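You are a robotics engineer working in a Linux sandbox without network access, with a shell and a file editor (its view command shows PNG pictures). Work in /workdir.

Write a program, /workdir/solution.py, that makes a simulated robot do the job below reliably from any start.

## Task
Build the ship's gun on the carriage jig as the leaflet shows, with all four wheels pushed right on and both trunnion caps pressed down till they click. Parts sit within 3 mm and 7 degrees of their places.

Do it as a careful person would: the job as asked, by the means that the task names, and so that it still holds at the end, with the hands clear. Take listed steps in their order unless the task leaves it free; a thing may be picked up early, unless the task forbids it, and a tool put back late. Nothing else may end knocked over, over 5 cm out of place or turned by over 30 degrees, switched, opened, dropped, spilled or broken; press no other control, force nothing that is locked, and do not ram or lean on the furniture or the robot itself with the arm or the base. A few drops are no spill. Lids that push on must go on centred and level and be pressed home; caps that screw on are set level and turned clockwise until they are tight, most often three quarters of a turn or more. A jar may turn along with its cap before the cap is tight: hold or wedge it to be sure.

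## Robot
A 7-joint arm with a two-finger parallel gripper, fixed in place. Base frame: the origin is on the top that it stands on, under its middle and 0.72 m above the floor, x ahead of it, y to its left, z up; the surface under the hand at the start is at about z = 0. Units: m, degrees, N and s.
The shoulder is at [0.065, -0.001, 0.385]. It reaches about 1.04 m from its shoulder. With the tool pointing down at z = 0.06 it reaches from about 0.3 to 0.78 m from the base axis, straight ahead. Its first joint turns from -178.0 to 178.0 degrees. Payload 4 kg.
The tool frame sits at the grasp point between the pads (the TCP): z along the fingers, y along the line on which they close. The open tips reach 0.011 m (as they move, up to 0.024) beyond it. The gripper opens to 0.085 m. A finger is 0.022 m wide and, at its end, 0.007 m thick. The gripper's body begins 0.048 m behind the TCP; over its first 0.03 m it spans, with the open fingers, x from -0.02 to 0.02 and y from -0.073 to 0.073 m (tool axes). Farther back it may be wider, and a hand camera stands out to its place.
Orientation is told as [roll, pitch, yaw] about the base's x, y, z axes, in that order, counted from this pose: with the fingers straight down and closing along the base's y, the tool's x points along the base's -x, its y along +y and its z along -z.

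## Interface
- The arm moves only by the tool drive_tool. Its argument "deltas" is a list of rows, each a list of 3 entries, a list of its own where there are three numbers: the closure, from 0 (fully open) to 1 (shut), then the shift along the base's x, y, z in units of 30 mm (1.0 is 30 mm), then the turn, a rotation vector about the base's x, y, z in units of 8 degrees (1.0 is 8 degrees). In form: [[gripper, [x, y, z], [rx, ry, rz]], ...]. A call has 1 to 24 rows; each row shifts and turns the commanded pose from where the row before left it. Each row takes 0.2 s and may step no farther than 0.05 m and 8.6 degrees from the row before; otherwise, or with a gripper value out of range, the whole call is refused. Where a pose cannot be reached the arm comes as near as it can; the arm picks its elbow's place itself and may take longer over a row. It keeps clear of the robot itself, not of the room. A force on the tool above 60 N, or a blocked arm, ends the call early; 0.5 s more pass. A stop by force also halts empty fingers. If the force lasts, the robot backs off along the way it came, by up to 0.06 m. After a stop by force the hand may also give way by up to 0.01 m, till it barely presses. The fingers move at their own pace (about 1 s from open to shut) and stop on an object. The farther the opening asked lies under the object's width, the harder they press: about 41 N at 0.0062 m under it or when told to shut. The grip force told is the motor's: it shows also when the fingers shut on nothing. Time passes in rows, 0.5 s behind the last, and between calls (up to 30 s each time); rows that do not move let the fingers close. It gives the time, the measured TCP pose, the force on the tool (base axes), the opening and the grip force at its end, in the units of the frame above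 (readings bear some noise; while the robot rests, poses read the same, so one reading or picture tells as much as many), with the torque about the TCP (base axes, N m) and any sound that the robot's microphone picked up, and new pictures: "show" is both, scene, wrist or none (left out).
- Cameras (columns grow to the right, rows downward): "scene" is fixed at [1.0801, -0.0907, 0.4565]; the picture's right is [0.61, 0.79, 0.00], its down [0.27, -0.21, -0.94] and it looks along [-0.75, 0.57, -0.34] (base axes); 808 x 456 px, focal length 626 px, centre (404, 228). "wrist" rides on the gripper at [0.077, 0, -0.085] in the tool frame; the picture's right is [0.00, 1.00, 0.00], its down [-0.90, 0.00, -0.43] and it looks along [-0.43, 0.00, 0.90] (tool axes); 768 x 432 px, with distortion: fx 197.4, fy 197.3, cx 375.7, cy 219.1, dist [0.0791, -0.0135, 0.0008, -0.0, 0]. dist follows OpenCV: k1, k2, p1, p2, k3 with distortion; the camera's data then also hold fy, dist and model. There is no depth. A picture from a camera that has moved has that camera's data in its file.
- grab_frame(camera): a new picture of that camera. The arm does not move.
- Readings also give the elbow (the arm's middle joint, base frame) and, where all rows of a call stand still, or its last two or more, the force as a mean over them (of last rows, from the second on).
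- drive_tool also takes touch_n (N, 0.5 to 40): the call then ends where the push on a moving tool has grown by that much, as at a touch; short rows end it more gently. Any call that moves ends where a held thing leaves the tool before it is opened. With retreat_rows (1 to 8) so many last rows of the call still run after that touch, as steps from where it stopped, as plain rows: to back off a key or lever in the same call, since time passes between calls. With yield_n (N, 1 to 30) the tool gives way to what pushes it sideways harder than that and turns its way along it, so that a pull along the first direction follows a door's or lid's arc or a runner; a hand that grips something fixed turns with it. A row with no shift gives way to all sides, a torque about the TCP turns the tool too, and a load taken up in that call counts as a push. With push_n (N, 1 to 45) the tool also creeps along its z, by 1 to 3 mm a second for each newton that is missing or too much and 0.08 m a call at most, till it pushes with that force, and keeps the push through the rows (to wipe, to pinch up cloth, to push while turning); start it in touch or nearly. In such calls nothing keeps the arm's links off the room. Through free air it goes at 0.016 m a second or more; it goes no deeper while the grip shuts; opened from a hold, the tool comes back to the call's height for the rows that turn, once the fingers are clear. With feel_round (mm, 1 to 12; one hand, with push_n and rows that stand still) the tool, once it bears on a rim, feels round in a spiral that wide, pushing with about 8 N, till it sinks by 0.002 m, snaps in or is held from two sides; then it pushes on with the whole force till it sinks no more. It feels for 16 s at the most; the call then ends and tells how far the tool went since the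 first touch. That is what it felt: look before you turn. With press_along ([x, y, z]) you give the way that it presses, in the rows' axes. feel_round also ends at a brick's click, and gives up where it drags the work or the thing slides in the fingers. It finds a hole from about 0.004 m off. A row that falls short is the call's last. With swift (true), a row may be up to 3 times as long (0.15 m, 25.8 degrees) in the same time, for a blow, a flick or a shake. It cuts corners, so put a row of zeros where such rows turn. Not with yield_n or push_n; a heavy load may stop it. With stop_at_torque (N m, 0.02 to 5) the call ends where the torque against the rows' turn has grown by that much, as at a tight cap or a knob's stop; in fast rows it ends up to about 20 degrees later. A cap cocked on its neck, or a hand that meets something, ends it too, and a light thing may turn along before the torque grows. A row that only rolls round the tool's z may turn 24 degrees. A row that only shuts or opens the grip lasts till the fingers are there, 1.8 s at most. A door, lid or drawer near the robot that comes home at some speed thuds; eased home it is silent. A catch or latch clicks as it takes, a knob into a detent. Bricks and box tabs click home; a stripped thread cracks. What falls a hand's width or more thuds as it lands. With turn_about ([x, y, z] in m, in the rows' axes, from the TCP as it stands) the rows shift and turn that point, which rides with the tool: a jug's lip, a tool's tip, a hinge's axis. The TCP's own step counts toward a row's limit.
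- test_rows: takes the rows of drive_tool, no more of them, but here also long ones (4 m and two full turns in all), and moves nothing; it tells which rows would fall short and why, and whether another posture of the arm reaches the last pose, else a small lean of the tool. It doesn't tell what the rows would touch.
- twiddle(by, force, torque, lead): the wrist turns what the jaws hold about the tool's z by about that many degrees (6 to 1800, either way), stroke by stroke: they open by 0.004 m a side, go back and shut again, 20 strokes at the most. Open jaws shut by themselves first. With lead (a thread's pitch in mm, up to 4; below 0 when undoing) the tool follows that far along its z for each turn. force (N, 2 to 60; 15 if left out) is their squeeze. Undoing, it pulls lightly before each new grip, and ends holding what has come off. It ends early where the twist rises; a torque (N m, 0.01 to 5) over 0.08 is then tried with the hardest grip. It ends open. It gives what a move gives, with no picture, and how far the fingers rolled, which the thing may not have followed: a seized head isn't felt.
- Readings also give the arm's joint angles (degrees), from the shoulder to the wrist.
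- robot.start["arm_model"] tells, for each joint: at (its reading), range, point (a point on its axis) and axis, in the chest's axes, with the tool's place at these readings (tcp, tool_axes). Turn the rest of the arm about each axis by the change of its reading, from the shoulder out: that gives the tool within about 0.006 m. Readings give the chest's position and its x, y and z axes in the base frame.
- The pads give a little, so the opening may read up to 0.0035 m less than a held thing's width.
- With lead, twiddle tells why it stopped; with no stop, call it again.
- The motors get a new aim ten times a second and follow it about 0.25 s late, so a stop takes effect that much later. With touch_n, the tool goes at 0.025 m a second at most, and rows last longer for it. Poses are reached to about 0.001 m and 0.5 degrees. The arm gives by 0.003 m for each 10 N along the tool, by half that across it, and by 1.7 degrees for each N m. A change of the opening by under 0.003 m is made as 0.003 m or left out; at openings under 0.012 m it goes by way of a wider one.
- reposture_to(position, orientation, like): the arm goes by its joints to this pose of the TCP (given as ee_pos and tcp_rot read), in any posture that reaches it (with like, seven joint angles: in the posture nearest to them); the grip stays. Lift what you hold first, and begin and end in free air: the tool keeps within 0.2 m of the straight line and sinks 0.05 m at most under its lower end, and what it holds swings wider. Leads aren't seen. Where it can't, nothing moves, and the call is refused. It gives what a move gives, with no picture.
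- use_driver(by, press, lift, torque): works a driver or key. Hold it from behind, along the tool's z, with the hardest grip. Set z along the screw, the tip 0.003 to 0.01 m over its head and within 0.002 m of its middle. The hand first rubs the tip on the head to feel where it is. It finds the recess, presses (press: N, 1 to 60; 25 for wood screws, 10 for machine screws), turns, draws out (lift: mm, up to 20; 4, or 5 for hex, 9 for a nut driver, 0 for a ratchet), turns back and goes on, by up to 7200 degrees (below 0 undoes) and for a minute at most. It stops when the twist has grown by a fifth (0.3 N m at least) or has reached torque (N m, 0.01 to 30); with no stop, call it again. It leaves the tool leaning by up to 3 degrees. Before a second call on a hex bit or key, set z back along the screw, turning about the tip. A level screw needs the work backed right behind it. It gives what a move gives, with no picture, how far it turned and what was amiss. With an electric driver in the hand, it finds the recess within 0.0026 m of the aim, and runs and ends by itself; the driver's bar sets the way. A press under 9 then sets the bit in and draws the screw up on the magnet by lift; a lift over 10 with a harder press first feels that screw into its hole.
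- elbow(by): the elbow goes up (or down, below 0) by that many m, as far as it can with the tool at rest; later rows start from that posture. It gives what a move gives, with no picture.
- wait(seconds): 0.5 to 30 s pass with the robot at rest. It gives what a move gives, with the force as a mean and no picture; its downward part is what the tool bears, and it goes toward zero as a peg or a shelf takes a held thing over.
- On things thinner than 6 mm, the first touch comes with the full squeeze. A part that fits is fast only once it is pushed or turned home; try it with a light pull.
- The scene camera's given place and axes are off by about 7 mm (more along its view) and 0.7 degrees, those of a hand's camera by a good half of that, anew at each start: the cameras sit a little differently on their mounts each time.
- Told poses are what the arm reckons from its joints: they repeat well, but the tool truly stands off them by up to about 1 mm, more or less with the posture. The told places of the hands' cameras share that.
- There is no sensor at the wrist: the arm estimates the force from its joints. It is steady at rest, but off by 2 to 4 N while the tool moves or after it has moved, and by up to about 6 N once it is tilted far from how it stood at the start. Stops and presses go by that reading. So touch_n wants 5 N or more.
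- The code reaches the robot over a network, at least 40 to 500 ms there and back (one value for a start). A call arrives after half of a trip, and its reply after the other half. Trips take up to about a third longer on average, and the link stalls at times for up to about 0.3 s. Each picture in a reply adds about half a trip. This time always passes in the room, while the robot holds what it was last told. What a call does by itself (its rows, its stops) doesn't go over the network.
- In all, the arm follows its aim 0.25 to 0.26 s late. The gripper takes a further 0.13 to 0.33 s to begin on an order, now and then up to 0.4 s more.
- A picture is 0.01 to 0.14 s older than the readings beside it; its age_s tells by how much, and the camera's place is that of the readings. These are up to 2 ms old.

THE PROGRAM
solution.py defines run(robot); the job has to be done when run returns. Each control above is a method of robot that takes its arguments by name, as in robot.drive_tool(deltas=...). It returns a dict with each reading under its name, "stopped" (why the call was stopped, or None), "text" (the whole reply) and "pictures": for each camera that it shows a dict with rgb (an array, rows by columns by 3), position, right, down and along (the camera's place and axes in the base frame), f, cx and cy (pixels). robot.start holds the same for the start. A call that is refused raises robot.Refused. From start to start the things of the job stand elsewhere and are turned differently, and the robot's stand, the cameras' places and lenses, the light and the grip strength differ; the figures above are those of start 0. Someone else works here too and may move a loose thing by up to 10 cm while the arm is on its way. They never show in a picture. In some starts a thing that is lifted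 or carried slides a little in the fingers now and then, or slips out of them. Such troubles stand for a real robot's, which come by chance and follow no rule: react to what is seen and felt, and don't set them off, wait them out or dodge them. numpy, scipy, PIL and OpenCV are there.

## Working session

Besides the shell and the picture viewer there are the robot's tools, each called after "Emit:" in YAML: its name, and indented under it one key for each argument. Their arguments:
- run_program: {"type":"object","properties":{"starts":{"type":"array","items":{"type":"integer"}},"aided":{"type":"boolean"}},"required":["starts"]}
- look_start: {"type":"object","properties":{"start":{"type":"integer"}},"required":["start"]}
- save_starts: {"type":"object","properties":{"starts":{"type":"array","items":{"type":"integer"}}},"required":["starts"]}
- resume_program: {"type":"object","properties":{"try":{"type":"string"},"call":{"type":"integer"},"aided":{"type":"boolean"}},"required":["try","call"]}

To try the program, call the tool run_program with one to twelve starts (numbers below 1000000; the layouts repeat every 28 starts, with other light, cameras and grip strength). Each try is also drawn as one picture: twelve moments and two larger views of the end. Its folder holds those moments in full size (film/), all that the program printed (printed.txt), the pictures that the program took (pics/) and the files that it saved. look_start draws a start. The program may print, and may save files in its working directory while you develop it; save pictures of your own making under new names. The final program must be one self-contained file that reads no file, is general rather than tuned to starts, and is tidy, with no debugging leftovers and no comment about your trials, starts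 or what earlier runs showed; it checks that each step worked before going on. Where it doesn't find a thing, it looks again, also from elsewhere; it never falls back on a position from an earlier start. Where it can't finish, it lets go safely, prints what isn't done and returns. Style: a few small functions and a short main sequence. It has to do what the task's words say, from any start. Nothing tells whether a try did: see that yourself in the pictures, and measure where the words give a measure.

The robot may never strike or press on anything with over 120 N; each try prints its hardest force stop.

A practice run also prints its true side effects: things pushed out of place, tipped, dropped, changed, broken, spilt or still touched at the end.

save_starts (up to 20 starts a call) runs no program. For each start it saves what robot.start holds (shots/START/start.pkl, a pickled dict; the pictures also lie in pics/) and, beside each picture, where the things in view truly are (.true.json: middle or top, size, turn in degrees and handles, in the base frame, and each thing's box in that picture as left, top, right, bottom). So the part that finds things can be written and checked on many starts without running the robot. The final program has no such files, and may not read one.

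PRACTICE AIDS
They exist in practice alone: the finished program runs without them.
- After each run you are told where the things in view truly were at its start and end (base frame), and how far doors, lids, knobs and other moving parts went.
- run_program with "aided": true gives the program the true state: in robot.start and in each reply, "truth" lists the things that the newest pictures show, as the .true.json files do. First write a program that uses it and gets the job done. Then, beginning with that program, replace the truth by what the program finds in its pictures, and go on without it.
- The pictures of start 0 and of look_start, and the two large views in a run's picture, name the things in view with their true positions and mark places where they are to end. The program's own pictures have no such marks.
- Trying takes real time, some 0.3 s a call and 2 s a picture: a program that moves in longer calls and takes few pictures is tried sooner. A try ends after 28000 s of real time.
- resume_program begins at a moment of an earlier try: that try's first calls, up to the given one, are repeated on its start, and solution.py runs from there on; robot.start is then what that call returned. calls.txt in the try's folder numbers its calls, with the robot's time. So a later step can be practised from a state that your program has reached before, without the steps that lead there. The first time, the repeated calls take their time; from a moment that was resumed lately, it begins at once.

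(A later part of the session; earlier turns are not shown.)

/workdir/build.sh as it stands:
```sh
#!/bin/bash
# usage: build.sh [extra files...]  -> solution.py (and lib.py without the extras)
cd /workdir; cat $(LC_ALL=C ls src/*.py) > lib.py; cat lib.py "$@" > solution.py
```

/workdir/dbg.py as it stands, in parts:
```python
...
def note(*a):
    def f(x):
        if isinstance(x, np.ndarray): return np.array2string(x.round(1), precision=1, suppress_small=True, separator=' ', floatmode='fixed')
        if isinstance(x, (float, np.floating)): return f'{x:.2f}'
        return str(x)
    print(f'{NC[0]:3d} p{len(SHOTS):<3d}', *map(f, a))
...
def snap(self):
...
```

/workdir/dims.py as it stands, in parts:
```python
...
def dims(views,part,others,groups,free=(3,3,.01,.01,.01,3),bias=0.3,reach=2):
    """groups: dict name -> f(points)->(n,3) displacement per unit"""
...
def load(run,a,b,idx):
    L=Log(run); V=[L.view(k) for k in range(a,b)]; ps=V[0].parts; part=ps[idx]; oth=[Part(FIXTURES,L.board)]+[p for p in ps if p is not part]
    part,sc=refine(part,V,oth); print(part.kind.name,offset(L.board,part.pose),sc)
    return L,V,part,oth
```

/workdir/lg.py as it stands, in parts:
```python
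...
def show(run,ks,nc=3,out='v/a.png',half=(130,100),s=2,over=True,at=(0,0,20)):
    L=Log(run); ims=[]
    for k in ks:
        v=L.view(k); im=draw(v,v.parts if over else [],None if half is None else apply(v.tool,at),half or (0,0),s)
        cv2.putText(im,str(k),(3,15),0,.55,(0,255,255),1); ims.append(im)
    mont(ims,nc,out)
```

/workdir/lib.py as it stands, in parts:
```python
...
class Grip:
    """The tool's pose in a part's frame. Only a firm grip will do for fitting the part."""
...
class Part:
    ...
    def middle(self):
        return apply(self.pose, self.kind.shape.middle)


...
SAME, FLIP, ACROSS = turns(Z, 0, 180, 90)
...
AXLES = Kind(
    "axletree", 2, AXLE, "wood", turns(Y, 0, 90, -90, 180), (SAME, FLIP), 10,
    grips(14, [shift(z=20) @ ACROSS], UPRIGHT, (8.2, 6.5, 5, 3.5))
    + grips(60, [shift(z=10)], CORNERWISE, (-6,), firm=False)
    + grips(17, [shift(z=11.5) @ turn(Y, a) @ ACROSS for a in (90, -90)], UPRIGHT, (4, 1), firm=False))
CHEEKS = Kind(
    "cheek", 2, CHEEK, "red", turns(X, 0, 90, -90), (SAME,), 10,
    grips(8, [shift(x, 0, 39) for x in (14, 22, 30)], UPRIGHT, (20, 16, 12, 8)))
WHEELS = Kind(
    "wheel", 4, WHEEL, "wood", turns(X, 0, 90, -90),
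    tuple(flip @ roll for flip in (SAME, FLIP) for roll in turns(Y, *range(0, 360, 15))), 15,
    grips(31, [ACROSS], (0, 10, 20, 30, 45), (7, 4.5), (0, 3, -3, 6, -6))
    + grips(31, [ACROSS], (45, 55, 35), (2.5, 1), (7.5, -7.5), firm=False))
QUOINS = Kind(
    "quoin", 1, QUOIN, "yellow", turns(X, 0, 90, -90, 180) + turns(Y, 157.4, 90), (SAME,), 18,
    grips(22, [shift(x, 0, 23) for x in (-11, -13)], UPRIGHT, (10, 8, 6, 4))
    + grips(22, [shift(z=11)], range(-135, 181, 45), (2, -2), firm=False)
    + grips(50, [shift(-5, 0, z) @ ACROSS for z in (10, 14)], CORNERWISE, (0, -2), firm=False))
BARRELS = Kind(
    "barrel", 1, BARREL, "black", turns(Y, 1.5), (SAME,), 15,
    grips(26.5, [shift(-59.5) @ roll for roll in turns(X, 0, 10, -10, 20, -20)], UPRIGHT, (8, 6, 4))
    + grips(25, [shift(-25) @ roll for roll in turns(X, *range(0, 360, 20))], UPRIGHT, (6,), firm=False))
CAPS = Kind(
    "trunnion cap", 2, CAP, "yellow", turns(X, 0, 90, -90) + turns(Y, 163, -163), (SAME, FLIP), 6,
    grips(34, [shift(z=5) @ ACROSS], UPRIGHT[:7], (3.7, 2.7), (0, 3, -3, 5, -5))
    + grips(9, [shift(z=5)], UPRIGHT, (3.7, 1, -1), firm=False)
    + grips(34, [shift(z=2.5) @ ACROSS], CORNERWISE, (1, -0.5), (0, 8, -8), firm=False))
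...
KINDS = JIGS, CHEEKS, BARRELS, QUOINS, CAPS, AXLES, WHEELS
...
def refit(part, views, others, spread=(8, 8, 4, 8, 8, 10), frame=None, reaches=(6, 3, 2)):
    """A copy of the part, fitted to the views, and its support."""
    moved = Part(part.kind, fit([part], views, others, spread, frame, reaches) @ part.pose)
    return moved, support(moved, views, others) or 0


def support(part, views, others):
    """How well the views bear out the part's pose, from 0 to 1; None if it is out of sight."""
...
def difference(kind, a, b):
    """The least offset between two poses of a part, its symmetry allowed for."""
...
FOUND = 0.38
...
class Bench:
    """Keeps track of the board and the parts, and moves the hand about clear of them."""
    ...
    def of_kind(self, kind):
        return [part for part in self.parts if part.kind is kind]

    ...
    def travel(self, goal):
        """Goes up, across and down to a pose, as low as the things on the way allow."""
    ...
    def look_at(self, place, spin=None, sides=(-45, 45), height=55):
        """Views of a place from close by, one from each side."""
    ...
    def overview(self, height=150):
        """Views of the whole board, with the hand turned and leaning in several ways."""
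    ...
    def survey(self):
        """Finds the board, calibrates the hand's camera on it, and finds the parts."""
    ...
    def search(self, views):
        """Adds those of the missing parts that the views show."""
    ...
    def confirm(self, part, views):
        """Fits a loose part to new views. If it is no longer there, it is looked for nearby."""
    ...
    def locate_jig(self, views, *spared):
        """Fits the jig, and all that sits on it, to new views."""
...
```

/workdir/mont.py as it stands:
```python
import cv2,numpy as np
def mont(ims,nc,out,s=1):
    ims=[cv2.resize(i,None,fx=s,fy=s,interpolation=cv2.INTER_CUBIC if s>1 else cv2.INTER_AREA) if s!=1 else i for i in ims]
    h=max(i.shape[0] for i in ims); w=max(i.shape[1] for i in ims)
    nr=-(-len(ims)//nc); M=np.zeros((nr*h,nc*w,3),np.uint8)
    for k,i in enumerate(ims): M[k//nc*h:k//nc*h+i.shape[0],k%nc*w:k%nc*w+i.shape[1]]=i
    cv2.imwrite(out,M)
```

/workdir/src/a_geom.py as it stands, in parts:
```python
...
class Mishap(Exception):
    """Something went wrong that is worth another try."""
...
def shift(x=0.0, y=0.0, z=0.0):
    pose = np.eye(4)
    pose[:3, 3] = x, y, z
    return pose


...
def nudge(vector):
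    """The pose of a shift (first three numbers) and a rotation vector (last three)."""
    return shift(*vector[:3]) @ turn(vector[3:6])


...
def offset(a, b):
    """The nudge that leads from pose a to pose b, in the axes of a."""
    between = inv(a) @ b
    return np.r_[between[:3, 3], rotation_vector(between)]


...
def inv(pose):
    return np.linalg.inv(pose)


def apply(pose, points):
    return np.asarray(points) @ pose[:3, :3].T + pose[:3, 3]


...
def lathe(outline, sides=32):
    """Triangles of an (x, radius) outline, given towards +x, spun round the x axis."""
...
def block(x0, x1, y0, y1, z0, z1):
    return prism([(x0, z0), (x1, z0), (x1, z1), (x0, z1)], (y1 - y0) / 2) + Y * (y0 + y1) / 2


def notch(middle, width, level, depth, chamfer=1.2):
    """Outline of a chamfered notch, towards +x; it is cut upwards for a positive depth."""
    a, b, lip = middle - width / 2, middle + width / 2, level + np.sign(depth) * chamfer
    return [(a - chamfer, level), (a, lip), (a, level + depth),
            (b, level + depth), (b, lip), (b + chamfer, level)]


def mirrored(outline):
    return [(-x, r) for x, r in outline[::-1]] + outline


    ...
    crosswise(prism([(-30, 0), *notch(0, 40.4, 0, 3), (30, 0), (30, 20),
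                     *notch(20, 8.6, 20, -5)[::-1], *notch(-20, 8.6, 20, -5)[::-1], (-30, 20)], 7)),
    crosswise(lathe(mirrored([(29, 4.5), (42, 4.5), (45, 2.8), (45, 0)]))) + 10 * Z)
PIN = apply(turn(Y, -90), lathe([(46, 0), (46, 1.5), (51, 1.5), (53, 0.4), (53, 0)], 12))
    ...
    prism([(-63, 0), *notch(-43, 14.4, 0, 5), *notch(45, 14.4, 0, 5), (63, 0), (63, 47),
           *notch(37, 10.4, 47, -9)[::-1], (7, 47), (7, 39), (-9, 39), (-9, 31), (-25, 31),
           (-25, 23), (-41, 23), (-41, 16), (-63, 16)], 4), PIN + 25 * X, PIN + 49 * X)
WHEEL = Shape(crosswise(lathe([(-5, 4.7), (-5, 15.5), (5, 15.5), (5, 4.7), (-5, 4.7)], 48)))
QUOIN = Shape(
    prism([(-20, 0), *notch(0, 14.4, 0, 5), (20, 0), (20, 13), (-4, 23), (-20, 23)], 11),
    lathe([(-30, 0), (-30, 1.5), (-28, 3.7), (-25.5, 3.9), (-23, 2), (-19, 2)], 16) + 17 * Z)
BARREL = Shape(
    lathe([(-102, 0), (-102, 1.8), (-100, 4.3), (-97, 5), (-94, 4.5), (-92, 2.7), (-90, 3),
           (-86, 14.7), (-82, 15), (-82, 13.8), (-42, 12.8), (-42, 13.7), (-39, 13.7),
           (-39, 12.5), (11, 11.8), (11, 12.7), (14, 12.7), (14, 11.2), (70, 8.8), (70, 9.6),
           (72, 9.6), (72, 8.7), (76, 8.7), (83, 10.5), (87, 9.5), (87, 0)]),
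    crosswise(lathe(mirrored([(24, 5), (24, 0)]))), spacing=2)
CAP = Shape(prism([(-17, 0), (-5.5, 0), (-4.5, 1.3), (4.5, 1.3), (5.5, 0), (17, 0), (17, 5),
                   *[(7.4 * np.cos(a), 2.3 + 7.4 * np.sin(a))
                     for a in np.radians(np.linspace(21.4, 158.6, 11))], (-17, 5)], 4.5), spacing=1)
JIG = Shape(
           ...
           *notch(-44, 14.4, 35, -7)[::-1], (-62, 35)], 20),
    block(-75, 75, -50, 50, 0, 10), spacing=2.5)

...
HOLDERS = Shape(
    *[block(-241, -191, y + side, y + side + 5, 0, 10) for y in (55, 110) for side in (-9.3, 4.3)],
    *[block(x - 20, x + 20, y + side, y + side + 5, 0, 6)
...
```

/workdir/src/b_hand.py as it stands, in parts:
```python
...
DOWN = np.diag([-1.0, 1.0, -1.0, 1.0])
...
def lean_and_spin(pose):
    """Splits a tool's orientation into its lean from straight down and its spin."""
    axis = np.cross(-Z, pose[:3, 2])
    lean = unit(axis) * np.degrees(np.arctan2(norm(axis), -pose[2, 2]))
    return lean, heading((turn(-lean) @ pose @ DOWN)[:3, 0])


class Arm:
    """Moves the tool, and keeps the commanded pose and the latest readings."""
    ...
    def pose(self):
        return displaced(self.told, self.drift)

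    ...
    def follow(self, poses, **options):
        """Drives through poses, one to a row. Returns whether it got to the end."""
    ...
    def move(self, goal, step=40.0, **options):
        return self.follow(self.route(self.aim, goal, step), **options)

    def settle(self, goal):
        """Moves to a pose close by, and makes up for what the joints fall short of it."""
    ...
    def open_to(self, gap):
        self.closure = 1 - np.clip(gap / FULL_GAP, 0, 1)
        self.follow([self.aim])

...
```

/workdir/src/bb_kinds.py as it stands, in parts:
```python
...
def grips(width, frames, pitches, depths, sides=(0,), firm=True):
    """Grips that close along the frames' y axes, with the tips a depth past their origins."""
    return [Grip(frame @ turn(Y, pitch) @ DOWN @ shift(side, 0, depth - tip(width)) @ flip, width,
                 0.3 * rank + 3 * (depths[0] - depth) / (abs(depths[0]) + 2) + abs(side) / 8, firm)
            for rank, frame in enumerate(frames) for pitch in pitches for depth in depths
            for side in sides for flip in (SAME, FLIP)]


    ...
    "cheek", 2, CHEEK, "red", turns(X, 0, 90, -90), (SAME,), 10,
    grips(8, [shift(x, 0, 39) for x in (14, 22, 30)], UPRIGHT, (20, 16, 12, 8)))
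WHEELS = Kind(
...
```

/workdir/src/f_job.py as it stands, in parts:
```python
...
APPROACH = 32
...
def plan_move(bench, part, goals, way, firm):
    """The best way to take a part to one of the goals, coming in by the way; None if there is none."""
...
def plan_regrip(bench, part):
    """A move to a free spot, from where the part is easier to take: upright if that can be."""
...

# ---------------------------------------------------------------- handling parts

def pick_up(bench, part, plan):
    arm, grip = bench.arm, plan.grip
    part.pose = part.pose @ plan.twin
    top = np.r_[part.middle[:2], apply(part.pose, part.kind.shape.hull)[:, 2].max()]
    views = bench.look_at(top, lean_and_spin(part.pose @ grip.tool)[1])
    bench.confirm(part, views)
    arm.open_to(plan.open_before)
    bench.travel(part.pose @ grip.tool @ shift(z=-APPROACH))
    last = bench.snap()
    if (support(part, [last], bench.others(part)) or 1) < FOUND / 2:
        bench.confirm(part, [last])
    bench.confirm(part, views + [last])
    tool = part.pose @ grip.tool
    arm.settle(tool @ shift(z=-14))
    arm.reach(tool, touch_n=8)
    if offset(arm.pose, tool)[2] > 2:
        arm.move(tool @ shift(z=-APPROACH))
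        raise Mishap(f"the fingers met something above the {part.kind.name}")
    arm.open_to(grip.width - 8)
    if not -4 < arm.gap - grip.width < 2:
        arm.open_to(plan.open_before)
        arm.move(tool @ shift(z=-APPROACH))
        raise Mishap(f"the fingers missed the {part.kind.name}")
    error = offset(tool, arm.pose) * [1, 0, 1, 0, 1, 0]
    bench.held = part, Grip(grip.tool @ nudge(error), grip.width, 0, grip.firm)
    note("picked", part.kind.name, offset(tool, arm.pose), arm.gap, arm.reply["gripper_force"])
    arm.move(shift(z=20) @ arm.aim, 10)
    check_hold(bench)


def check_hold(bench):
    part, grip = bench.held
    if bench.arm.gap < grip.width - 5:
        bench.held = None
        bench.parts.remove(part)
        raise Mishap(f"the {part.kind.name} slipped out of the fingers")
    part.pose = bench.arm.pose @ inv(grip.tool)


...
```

View /workdir/v/a.png

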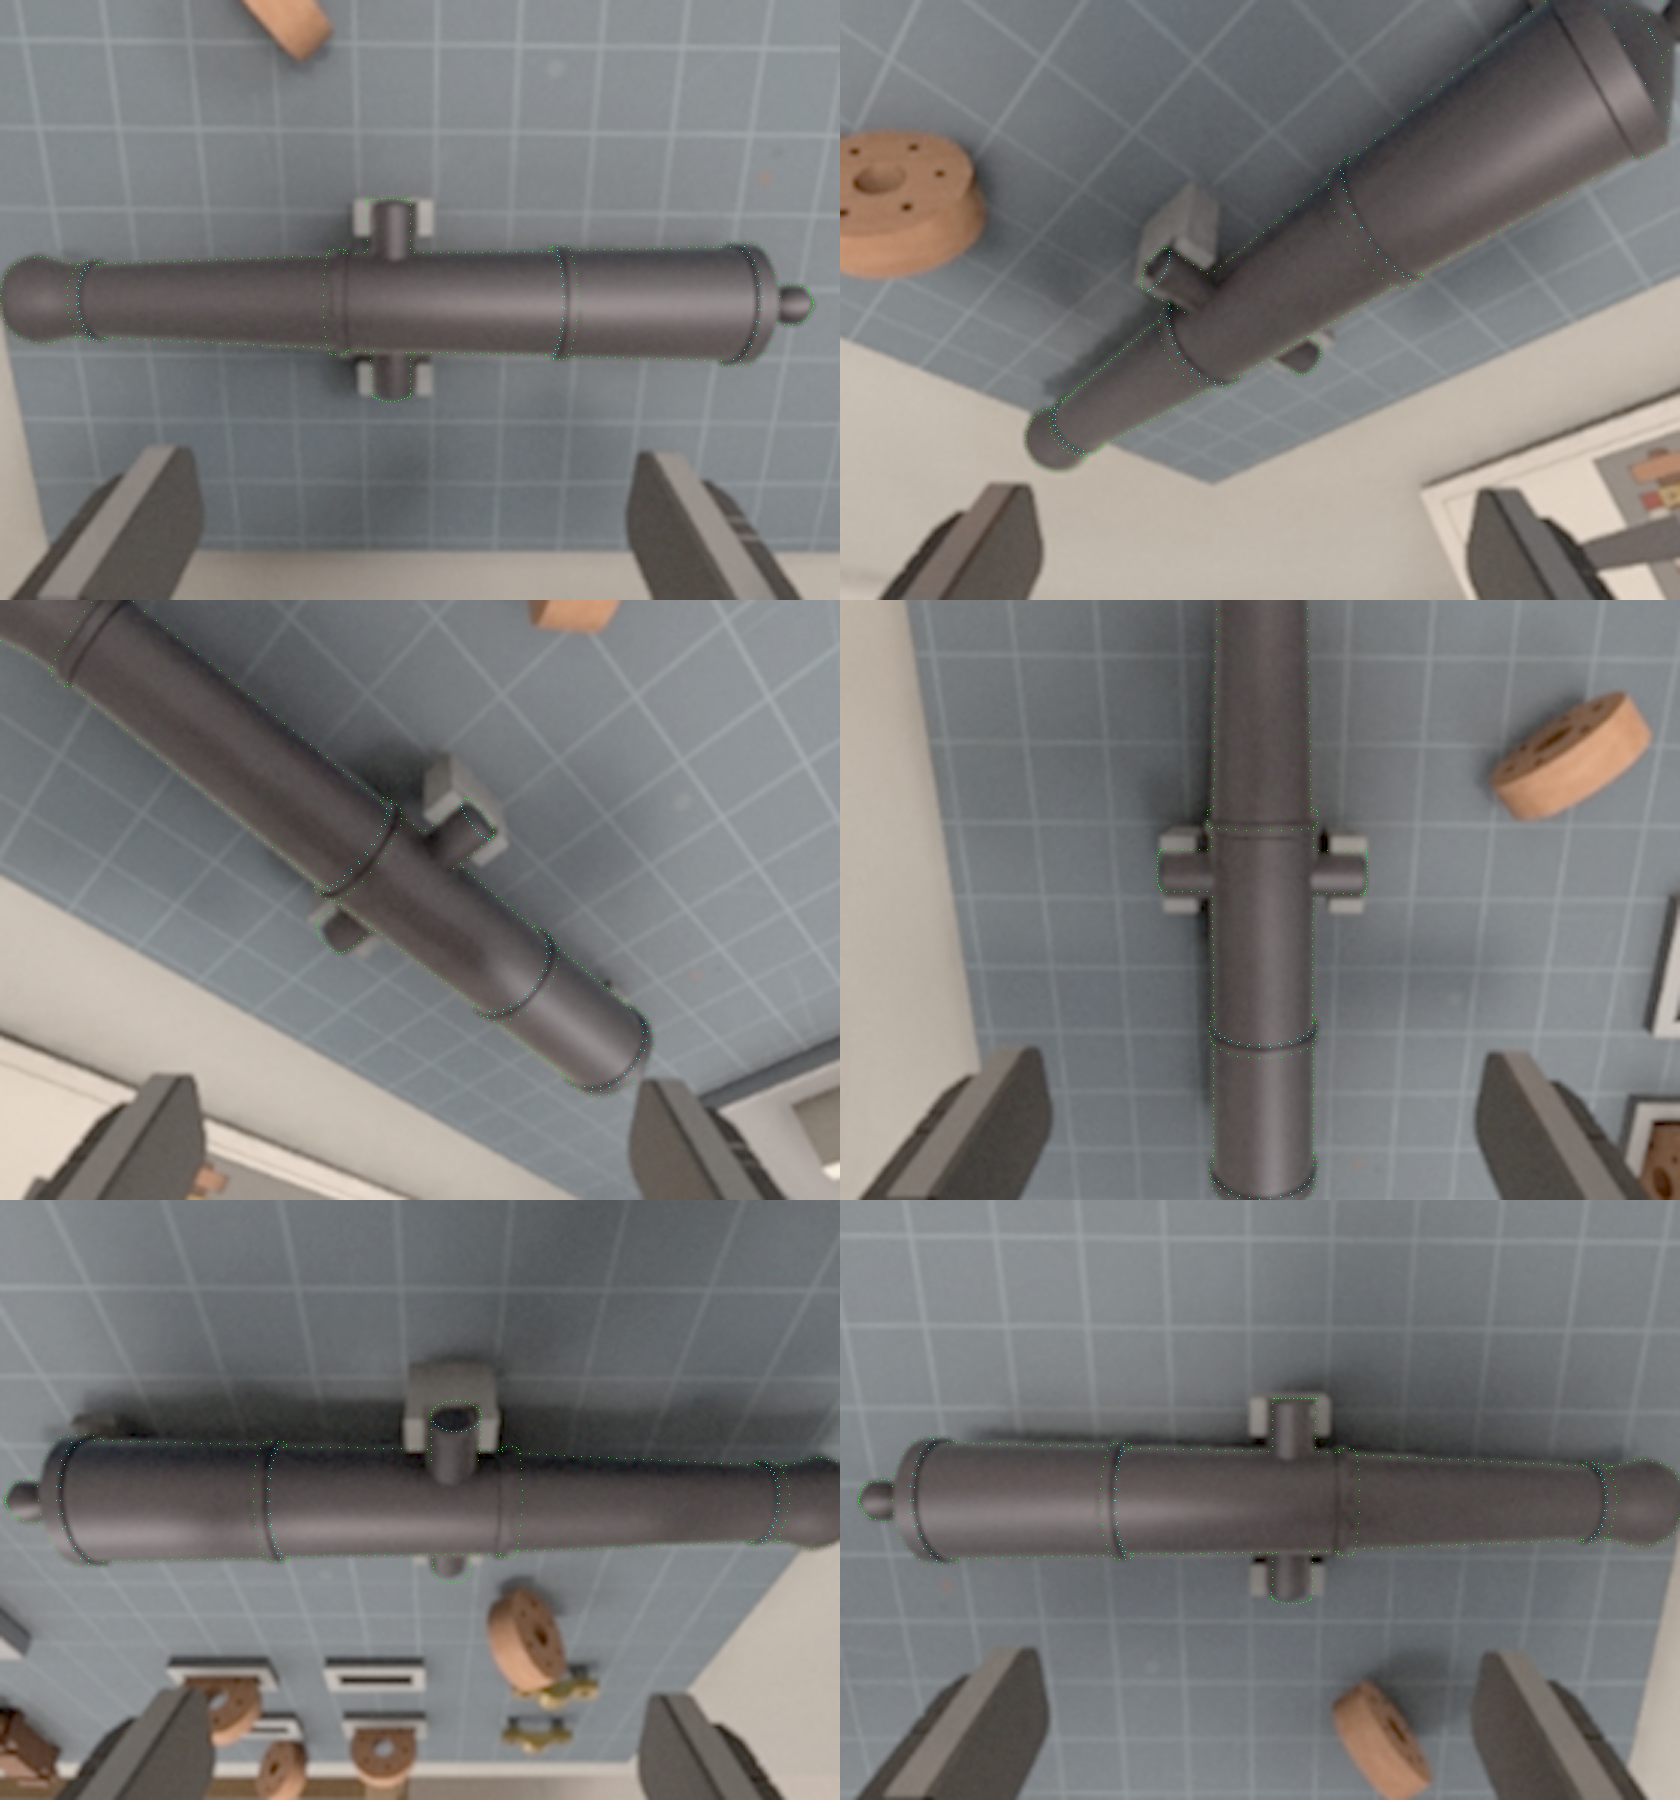

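```bash
cd /workdir && export OMP_NUM_THREADS=1 OPENBLAS_NUM_THREADS=1 && cat > ed.py <<'E'
def sub(f,a,b):
    s=open(f).read(); assert s.count(a)==1,(f,a,s.count(a)); open(f,'w').write(s.replace(a,b))
E
python3 - <<'E'
from ed import sub
f='src/a_geom.py'
sub(f,"*notch(20, 8.6, 20, -5)[::-1], *notch(-20, 8.6, 20, -5)[::-1], (-30, 20)], 7)),","*notch(20, 9.8, 20, -5, 0.6)[::-1], *notch(-20, 9.8, 20, -5, 0.6)[::-1],\n                     (-30, 20)], 7)),")
sub(f,"mirrored([(29, 4.5), (42, 4.5), (45, 2.8), (45, 0)])","mirrored([(29, 4.4), (42, 4.4), (45, 2.9), (45, 0)])")
sub(f,"*notch(37, 10.4, 47, -9)[::-1]","*notch(37, 10.6, 47, -9, 0.5)[::-1]")
sub(f,"(-63, 16)], 4), PIN","(-63, 16)], 4.55), PIN")
sub(f,"[(-5, 4.7), (-5, 15.5), (5, 15.5), (5, 4.7), (-5, 4.7)]","[(-5, 4.6), (-5, 15.8), (5, 15.8), (5, 4.6), (-5, 4.6)]")
sub(f,"[(-30, 0), (-30, 1.5), (-28, 3.7), (-25.5, 3.9), (-23, 2), (-19, 2)]","[(-30.3, 0), (-30.3, 1.5), (-28.4, 3.5), (-26, 3.6), (-23.4, 2), (-19, 2)]")
sub(f,'''    lathe([(-102, 0), (-102, 1.8), (-100, 4.3), (-97, 5), (-94, 4.5), (-92, 2.7), (-90, 3),
           (-86, 14.7), (-82, 15), (-82, 13.8), (-42, 12.8), (-42, 13.7), (-39, 13.7),
           (-39, 12.5), (11, 11.8), (11, 12.7), (14, 12.7), (14, 11.2), (70, 8.8), (70, 9.6),
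           (72, 9.6), (72, 8.7), (76, 8.7), (83, 10.5), (87, 9.5), (87, 0)]),''','''    lathe([(-101.6, 0), (-101.6, 1.8), (-99.6, 4.2), (-96.6, 4.9), (-93.6, 4.3), (-91.6, 2.5),
           (-89.4, 2.8), (-85.3, 14.7), (-81, 14.8), (-79, 13.6), (-42, 12.8), (11, 11.8), (16, 11),
           (70, 8.8), (76, 8.7), (83, 10.7), (87.4, 9.7), (87.4, 0)]),''')
sub(f,"[*(7.4" if 0 else "*[(7.4 * np.cos(a), 2.3 + 7.4 * np.sin(a))","*[(7.2 * np.cos(a), 2.3 + 7.2 * np.sin(a))")
sub(f,"np.linspace(21.4, 158.6, 11))], (-17, 5)], 4.5)","np.linspace(22, 158, 11))], (-17, 5)], 4.6)")
sub(f,"block(-75, 75, -50, 50, 0, 10), spacing=2.5)","block(-74.5, 74.5, -49.5, 49.5, 0, 9.8), spacing=2.5)")
sub(f,"for side in (-9.3, 4.3)]","for side in (-9.8, 4.8)]")
sub('src/bb_kinds.py',"grips(8, [shift(x, 0, 39)","grips(9, [shift(x, 0, 39)")
E
./build.sh dbg.py; python3 - <<'E'
from dims import *
for a,b,i in [(11,22,0),(22,29,2),(29,40,3),(40,47,4),(47,53,6),(53,62,8),(62,73,9)]:
    L,V,p,o=load('014',a,b,i)
    for name,spread in (('free',(3,3,3,3,3,3)),('flat',(3,3,.01,.01,.01,3))):
        D=np.array([difference(p.kind,p.pose,refit(p,[v],o,spread)[0].pose) for v in V])
        print('    ',name,'mean',D.mean(0),'sd',D.std(0),'max',abs(D).max(0))
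E
```

```text
jig [-0.03 35.01  0.01 -0.    0.   -0.02] 0.5276239619312789
     free mean [ 0.03  0.11 -0.21 -0.18  0.05 -0.03] sd [0.19 0.93 0.52 0.56 0.28 0.16] max [0.54 2.06 1.1  1.59 0.59 0.37]
     flat mean [ 0.04 -0.    0.   -0.    0.    0.03] sd [0.17 0.1  0.   0.   0.   0.06] max [0.53 0.18 0.   0.   0.   0.1 ]
cheek [-216.02   55.05   -0.      0.      0.     -0.01] 0.7552083777986539
     free mean [ 0.05 -0.01  0.11 -0.08 -0.01 -0.  ] sd [0.19 0.26 0.36 0.37 0.15 0.06] max [0.38 0.55 0.89 0.82 0.34 0.13]
     flat mean [ 0.03 -0.   -0.    0.    0.    0.02] sd [0.09 0.07 0.   0.   0.   0.07] max [0.16 0.15 0.   0.   0.   0.18]
barrel [230.63  80.06  19.    -2.42  -0.03   0.07] 0.5074631237677032
     free mean [-0.32 -0.03  0.23  0.6  -0.28 -0.01] sd [0.18 0.17 0.38 2.19 0.42 0.23] max [0.73 0.3  1.18 4.44 0.94 0.42]
     flat mean [-0.04 -0.03 -0.   -0.   -0.    0.  ] sd [0.12 0.13 0.01 0.   0.   0.09] max [0.38 0.3  0.01 0.   0.01 0.18]
quoin [-314.03    7.03    0.     -0.      0.   -170.88] 0.8063938331524986
     free mean [ 0.28  0.13  0.56 -0.03  0.02 -0.06] sd [0.32 0.13 0.96 0.52 0.39 0.14] max [0.86 0.33 2.64 1.12 0.56 0.25]
     flat mean [ 0.03  0.01  0.   -0.   -0.   -0.02] sd [0.12 0.05 0.   0.   0.   0.16] max [0.27 0.1  0.   0.   0.   0.25]
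trunnion cap [274.98 -40.01   7.    -0.    -0.    -0.03] 0.7136875145789229
     free mean [ 0.06  0.14 -0.1   1.24 -0.23 -0.02] sd [0.72 0.75 0.76 3.1  0.44 0.25] max [1.26 1.17 1.2  7.57 0.77 0.5 ]
     flat mean [ 0.01  0.01  0.    0.   -0.    0.02] sd [0.1  0.08 0.   0.   0.   0.24] max [0.17 0.18 0.   0.   0.   0.4 ]
axletree [-172.98  -91.     -0.     -0.      0.    -35.59] 0.6654761625379211
     free mean [-0.11  0.09 -0.12  0.03  0.32 -0.  ] sd [0.21 0.21 0.15 0.33 0.53 0.13] max [0.37 0.54 0.28 0.72 1.02 0.26]
     flat mean [ 0.   -0.   -0.   -0.    0.   -0.02] sd [0.04 0.08 0.   0.   0.   0.03] max [0.07 0.12 0.   0.   0.   0.05]
wheel [139.97 -40.02  15.76   0.    -0.    -0.06] 0.7254869767313173
     free mean [ 0.04  0.    0.59 -0.05  0.    0.07] sd [0.56 0.46 0.24 0.48 0.   0.4 ] max [1.02 0.72 0.88 0.89 0.   0.69]
     flat mean [ 0.01  0.01  0.   -0.    0.   -0.01] sd [0.19 0.18 0.   0.   0.   0.28] max [0.29 0.3  0.   0.   0.   0.69]
```

```bash
cd /workdir && export OMP_NUM_THREADS=1 OPENBLAS_NUM_THREADS=1
python3 - <<'E'
s=open('src/f_job.py').read()
head=s[:s.index('# ---------------------------------------------------------------- handling parts')]
open('src/f_plan.py','w').write(head.rstrip()+'\n')
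import os; os.remove('src/f_job.py')
open('src/g_job.py','w').write('''

# ---------------------------------------------------------------- handling parts

def top_of(part):
    return np.r_[part.middle[:2], apply(part.pose, part.kind.shape.hull)[:, 2].max()]


def pick_up(bench, part, plan):
    arm, grip = bench.arm, plan.grip
    part.pose = part.pose @ plan.twin
    views = bench.look_at(top_of(part), lean_and_spin(part.pose @ grip.tool)[1])
    bench.confirm(part, views)
    arm.open_to(plan.open_before)
    bench.travel(part.pose @ grip.tool @ shift(z=-APPROACH))
    last = bench.snap()
    if (support(part, [last], bench.others(part)) or 1) < FOUND / 2:
        bench.confirm(part, [last])
    bench.confirm(part, views + [last])
    tool = part.pose @ grip.tool
    arm.settle(tool @ shift(z=-14))
    arm.move(tool, 3, touch_n=8)
    if offset(arm.pose, tool)[2] > 2:
        arm.move(tool @ shift(z=-APPROACH))
        raise Mishap(f"the fingers met something above the {part.kind.name}")
    arm.settle(tool)
    arm.open_to(0)
    if not -4 < arm.gap - grip.width < 2.5:
        arm.open_to(plan.open_before)
        arm.move(tool @ shift(z=-APPROACH))
        raise Mishap(f"the fingers missed the {part.kind.name}")
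    error = offset(tool, arm.pose) * [1, 0, 1, 0, 1, 0]
    bench.held = part, Grip(grip.tool @ nudge(error), grip.width, 0, grip.firm)
    note("picked", part.kind.name, offset(tool, arm.pose), arm.gap, arm.reply["gripper_force"])
    arm.move(shift(z=20) @ arm.aim, 10)
    check_hold(bench)


def check_hold(bench):
    part, grip = bench.held
    if bench.arm.gap < grip.width - 5:
        bench.held = None
        bench.parts.remove(part)
        raise Mishap(f"the {part.kind.name} slipped out of the fingers")
    part.pose = bench.arm.pose @ inv(grip.tool)


def sight(bench):
    """Looks at where the held part sits in the fingers, and at where the jig is."""
    part, grip = bench.held
    view = bench.snap()
    check_hold(bench)
    others = bench.others(part)
    kept, kept_score = refit(part, [view], others, (0.4, 1.5, 0.25, 1, 0.7, 0.7), view.tool, (3, 2))
    slid, slid_score = refit(part, [view], others, (8, 1.5, 8, 1, 12, 1), view.tool, (9, 6, 3, 2))
    before = bench.jig.pose
    score = bench.locate_jig([view])
    note("  kept", offset(view.tool, kept.pose @ grip.tool), kept_score, "slid", offset(view.tool, slid.pose @ grip.tool), slid_score, "jig", offset(before, bench.jig.pose)[[0, 1, 5]], score)
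    part.pose = slid.pose if slid_score > kept_score + 0.12 else kept.pose
    grip.tool = inv(part.pose) @ view.tool


def insert(bench, seat, way):
    """Slides the held part into a seat on the jig, from the side of the way."""
    arm, (part, grip) = bench.arm, bench.held
    entry = part.kind.entry

    def tool(height):
        return bench.jig.pose @ shift(*way * height) @ seat @ grip.tool

    def left():
        return apply(inv(bench.jig.pose), (arm.pose @ inv(grip.tool))[:3, 3]) - seat[:3, 3]

    bench.travel(tool(entry + 18))
    for attempt in range(3):
        check_hold(bench)
        arm.settle(tool(entry + 4))
        sight(bench)
        arm.settle(tool(entry + 1.5))
        note("  over", left())
        arm.move(tool(-3), 1.5, touch_n=14)
        note("  in", left(), arm.force, bool(arm.reply["stopped"]), arm.reply.get("sound"))
        if attempt and left() @ way > entry - 3:
            along = -bench.jig.pose[:3, :3] @ way
            arm.follow([arm.aim] * 4, push_n=15, feel_round=3, press_along=along.tolist())
            note("  felt", left(), arm.reply["text"][arm.reply["text"].find("chest axes") + 60:][:500], arm.reply["stopped"])
        if way[2] == 0:
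            sight(bench)
            note("  wheel", left())
        if left() @ way < 1.5:
            return
    raise Mishap(f"the {part.kind.name} did not go in")


def let_go(bench, gap):
    arm, (part, grip) = bench.arm, bench.held
    part.pose, bench.held = arm.pose @ inv(grip.tool), None
    arm.open_to(gap)
    arm.move(arm.aim @ shift(z=-APPROACH), 12)


def set_down(bench, plan):
    arm, (part, grip) = bench.arm, bench.held
    bench.travel(shift(z=20) @ plan.goal @ grip.tool)
    sight(bench)
    arm.move(shift(z=-2) @ plan.goal @ grip.tool, 1.5, touch_n=6)
    let_go(bench, plan.open_after)


def fit_part(bench, kind, seat, way):
    """Fits a loose part of this kind into a seat on the jig, coming from the side of the way."""
    for _ in range(6):
        try:
            jig = bench.jig
            way_in = jig.pose[:3, :3] @ way
            loose = [part for part in bench.of_kind(kind) if part.seat is None]
            goals = [jig.pose @ seat @ twin for twin in kind.twins]
            plans = [(plan_move(bench, part, goals, way_in * (kind.entry + 18), True), part) for part in loose]
            plan, part = min(plans, key=lambda p: p[0].cost if p[0] else np.inf)
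            if plan is None:
                plan = plan_regrip(bench, part)
                note("regrip", plan.cost, offset(DOWN, plan.grip.tool), plan.open_before, plan.open_after)
                pick_up(bench, part, plan)
                set_down(bench, plan)
                continue
            note("plan", kind.name, plan.cost, offset(DOWN, plan.grip.tool), plan.open_before, plan.open_after)
            placed = inv(jig.pose) @ plan.goal
            pick_up(bench, part, plan)
            insert(bench, placed, way)
            if kind is CAPS:
                for depth in (3, 3, 3):
                    bench.arm.move(shift(z=-depth) @ bench.arm.aim, 1.5)
                    note("  press", apply(inv(jig.pose), (bench.arm.pose @ inv(bench.held[1].tool))[:3, 3]) - seat[:3, 3], bench.arm.force, bench.arm.reply.get("sound"))
                bench.arm.move(shift(z=9) @ bench.arm.aim, 3)
            let_go(bench, plan.open_after)
            part.seat, part.pose = placed, jig.pose @ placed
            views = bench.look_at(top_of(part))
            before = jig.pose
            bench.locate_jig(views, part)
            seen, score = refit(part, views, bench.others(part))
            note("SEATED", offset(jig.pose @ seat, seen.pose @ inv(placed) @ seat), score, "jig", offset(before, jig.pose)[[0, 1, 5]])
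            return
        except Mishap as mishap:
            print(mishap)
            if bench.held:
                raise
            if any(len(bench.of_kind(k)) < k.count for k in KINDS):
                bench.search(bench.overview())


def run(robot):
    bench = Bench(robot)
    bench.survey()
    note([part.kind.name for part in bench.parts])
    if (bench.jig.pose[:3, 0] @ bench.board[:3, 0]) < 0:
        bench.jig.pose = bench.jig.pose @ FLIP
    bench.locate_jig(bench.look_at(bench.jig.middle + 20 * Z))
    for x in (44, -44):
        fit_part(bench, AXLES, shift(x, 0, 25), Z)
    for y in (20, -20):
        fit_part(bench, CHEEKS, shift(-1, y, 35), Z)
    for side in (-1, 1):
        for x in (44, -44):
            fit_part(bench, WHEELS, shift(x, 35 * side, 35), side * Y)
    fit_part(bench, QUOINS, shift(-44, 0, 40), Z)
    fit_part(bench, BARRELS, shift(36, 0, 78), Z)
    for y in (20, -20):
        fit_part(bench, CAPS, shift(36, y, 82), Z)
''')
E
./build.sh dbg.py && python3 -c "import solution"
```

```text
(no output)
```

Emit:
run_program:
  starts: [26]
  aided: true

```text
start 26: the program ran to its end; ended at 289 s after 179 calls; force stops 0; side effects: none; picture: runs/015_start26/film.png
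truly, at the start (base frame, m): axletree middle [0.431, 0.227, 0.019], turned -126.0 degrees; carriage cheek middle [0.23, 0.184, 0.036], turned 90.0 degrees; axletree middle [0.449, 0.419, 0.019], turned -100.0 degrees; carriage cheek middle [0.285, 0.184, 0.036], turned 90.0 degrees; carriage wheel middle [0.38, 0.54, 0.024], turned 90.0 degrees; carriage wheel middle [0.329, 0.657, 0.024], turned 40.0 degrees; carriage wheel middle [0.466, 0.547, 0.024], turned -47.0 degrees; carriage wheel middle [0.435, 0.602, 0.024], turned 90.0 degrees; quoin middle [0.332, 0.091, 0.021], turned -81.0 degrees; gun barrel middle [0.26, 0.623, 0.028], turned 90.0 degrees; trunnion cap middle [0.38, 0.675, 0.021], turned 90.0 degrees; trunnion cap middle [0.435, 0.675, 0.021], turned 90.0 degrees
truly, at the end (base frame, m): axletree middle [0.305, 0.444, 0.044], turned -90.0 degrees; carriage cheek middle [0.326, 0.399, 0.071], turned 90.0 degrees; axletree middle [0.305, 0.356, 0.044], turned -90.0 degrees; carriage cheek middle [0.285, 0.399, 0.071], turned 90.0 degrees; carriage wheel middle [0.38, 0.54, 0.024], turned 90.0 degrees; carriage wheel middle [0.417, 0.572, 0.018], turned -165.0 degrees; carriage wheel middle [0.466, 0.547, 0.024], turned -47.0 degrees; carriage wheel middle [0.435, 0.602, 0.024], turned 90.0 degrees; quoin middle [0.332, 0.091, 0.021], turned -81.0 degrees; gun barrel middle [0.26, 0.624, 0.028], turned 90.0 degrees; trunnion cap middle [0.38, 0.675, 0.021], turned 90.0 degrees; trunnion cap middle [0.435, 0.675, 0.021], turned 90.0 degrees; gun carriage board middle [0.34, 0.4, 0.014], turned 90.0 degrees; carriage jig middle [0.305, 0.4, 0.027], turned 90.0 degrees; gun carriage leaflet middle [0.015, 0.466, 0.133], turned 93.0 degrees;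 stern lantern leaflet middle [0.271, 0.62, -0.187], turned 90.0 degrees
8 p17    over [-0.4 -0.1 12.3]
 59 p17    in [ 0.1 -0.5  0.4] [2.2 0.9 4.4] False None
 65 p19  SEATED [ 0.0  0.3 -0.2  0.0  0.0  0.2] 0.72 jig [ 0.0 -0.7 -0.5]
 65 p19  plan axletree 0.72 [  0.0   0.0 -36.3   0.0   0.0 -90.0] 28 28
 76 p22  picked axletree [-0.1 -0.6 -0.4 -0.1  0.1  0.2] 14.00 26.80
 85 p23    kept [ 0.2 -1.0  0.1  0.3  0.0  0.1] 0.51 slid [ 0.1 -1.1  0.9  0.1 -0.7  0.0] 0.51 jig [0.1 0.3 0.0] 0.46
 92 p23    over [-0.1 -0.1 10.9]
 93 p23    in [ 0.5 -0.5  0.0] [ 0.9 -0.1  8.1] False None
 99 p25  SEATED [ 0.1 -0.0 -0.2 -0.0 -0.0  0.2] 0.71 jig [-0.1 -0.1  0.1]
 99 p25  plan cheek 0.00 [-14.0   0.0 -43.5   0.0   0.0 180.0] 23 23
111 p28  picked cheek [ 0.0  0.3  0.2 -0.1 -0.1  0.3] 8.80 27.00
119 p29    kept [ 0.1 -0.4  0.2  0.2 -0.1  0.0] 0.59 slid [-0.0 -0.4  0.7  0.2 -0.3  0.0] 0.59 jig [ 0.0 -0.0 -0.0] 0.52
120 p29    over [ 0.3  0.0 11.5]
121 p29    in [0.1 0.0 0.3] [ 2.2 -1.6  4.8] False None
127 p31  SEATED [-0.4  0.3  0.2  0.2  0.1  0.2] 0.69 jig [ 0.1 -0.2 -0.0]
127 p31  plan cheek 0.62 [-14.0   0.0 -43.5   0.0   0.0 180.0] 23 23
139 p34  picked cheek [-0.5  0.1 -0.2  0.2  0.1 -0.0] 8.80 27.00
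149 p35    kept [-0.0 -0.3 -0.0  0.0 -0.1 -0.0] 0.60 slid [ 0.0 -0.3  0.0  0.0 -0.1 -0.0] 0.60 jig [-0.2  0.2  0.1] 0.44
153 p35    over [-0.2 -0.2 11.3]
154 p35    in [ 0.3 -0.4  0.1] [ 1.4 -0.2  5.6] False None
160 p37  SEATED [-0.2 -0.1  0.2  0.4  0.0  0.0] 0.69 jig [ 0.2 -0.3 -0.1]
160 p37  plan wheel 1.89 [ -0.0   8.8 -15.3   7.9  -7.9  89.8] 45 45
177 p40  picked wheel [ 0.4  0.1  0.1  0.1  0.0 -0.1] 30.80 27.00
179 p40  !! time: 289.1 | ee_pos: [0.3654, 0.5117, 0.0901] | tcp_rot: [0.0, -9.2, 163.9] | contact_force: [1.4, 2.5, -0.8] | torque: [-0.33, 0.18, -0.03] | finger_gap: 0.0 | gripper_force: 21.7 | joint angles: [42.0, 63.9, -27
the arm was stopped on its way
Traceback (most recent call last):
  File "solution.py", line 1494, in run
    _run(Spy(robot))
    ~~~~^^^^^^^^^^^^
  File "solution.py", line 1456, in run
    fit_part(bench, WHEELS, shift(x, 35 * side, 35), side * Y)
    ~~~~~~~~^^^^^^^^^^^^^^^^^^^^^^^^^^^^^^^^^^^^^^^^^^^^^^^^^^
  File "solution.py", line 1421, in fit_part
    insert(bench, placed, way)
    ~~~~~~^^^^^^^^^^^^^^^^^^^^
  File "solution.py", line 1366, in insert
    bench.travel(tool(entry + 18))
    ~~~~~~~~~~~~^^^^^^^^^^^^^^^^^^
  File "solution.py", line 1085, in travel
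    raise Mishap("the arm was stopped on its way")
<run_path>.Mishap: the arm was stopped on its way

real 213 cpu 26 calls 179 pics 40
```

```bash
cd /workdir && export OMP_NUM_THREADS=1 OPENBLAS_NUM_THREADS=1 && head -12 runs/015*/printed.txt; tail -22 runs/015*/calls.txt | cut -c1-420; python3 - <<'E'
from lg import *
show('015',[37,38,39],3,half=(90,70),s=3)
E
```

```text
 24 p11  ['jig', 'cheek', 'cheek', 'barrel', 'quoin', 'trunnion cap', 'trunnion cap', 'axletree', 'axletree', 'wheel', 'wheel', 'wheel', 'wheel']
 28 p13  plan axletree 0.50 [  0.0   0.0 -38.0   0.0   0.0  90.0] 28 28
 41 p16  picked axletree [-0.1  0.2 -0.1 -0.1 -0.2 -0.2] 14.00 26.70
 51 p17    kept [ 0.2 -0.3  0.0  0.4 -0.3 -0.1] 0.50 slid [ 0.3 -0.3  0.2  0.3 -0.5 -0.0] 0.50 jig [-0.2  0.7  0.5] 0.50
 58 p17    over [-0.4 -0.1 12.3]
 59 p17    in [ 0.1 -0.5  0.4] [2.2 0.9 4.4] False None
 65 p19  SEATED [ 0.0  0.3 -0.2  0.0  0.0  0.2] 0.72 jig [ 0.0 -0.7 -0.5]
 65 p19  plan axletree 0.72 [  0.0   0.0 -36.3   0.0   0.0 -90.0] 28 28
 76 p22  picked axletree [-0.1 -0.6 -0.4 -0.1  0.1  0.2] 14.00 26.80
 85 p23    kept [ 0.2 -1.0  0.1  0.3  0.0  0.1] 0.51 slid [ 0.1 -1.1  0.9  0.1 -0.7  0.0] 0.51 jig [0.1 0.3 0.0] 0.46
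 92 p23    over [-0.1 -0.1 10.9]
 93 p23    in [ 0.5 -0.5  0.0] [ 0.9 -0.1  8.1] False None
158 256.3 s grab_frame
159 258.4 s drive_tool
160 258.7 s grab_frame
161 263.3 s drive_tool
162 263.8 s grab_frame
163 267.6 s drive_tool
164 268.1 s grab_frame
165 270.1 s drive_tool
166 271.9 s drive_tool
167 272.2 s grab_frame
168 274.1 s drive_tool
169 275.3 s drive_tool
170 276.4 s drive_tool
171 277.4 s drive_tool
172 278.5 s drive_tool
173 279.6 s drive_tool
174 280.9 s drive_tool
175 282.8 s drive_tool
176 283.9 s drive_tool
177 285.6 s drive_tool
178 286.9 s drive_tool
179 289.1 s drive_tool
```

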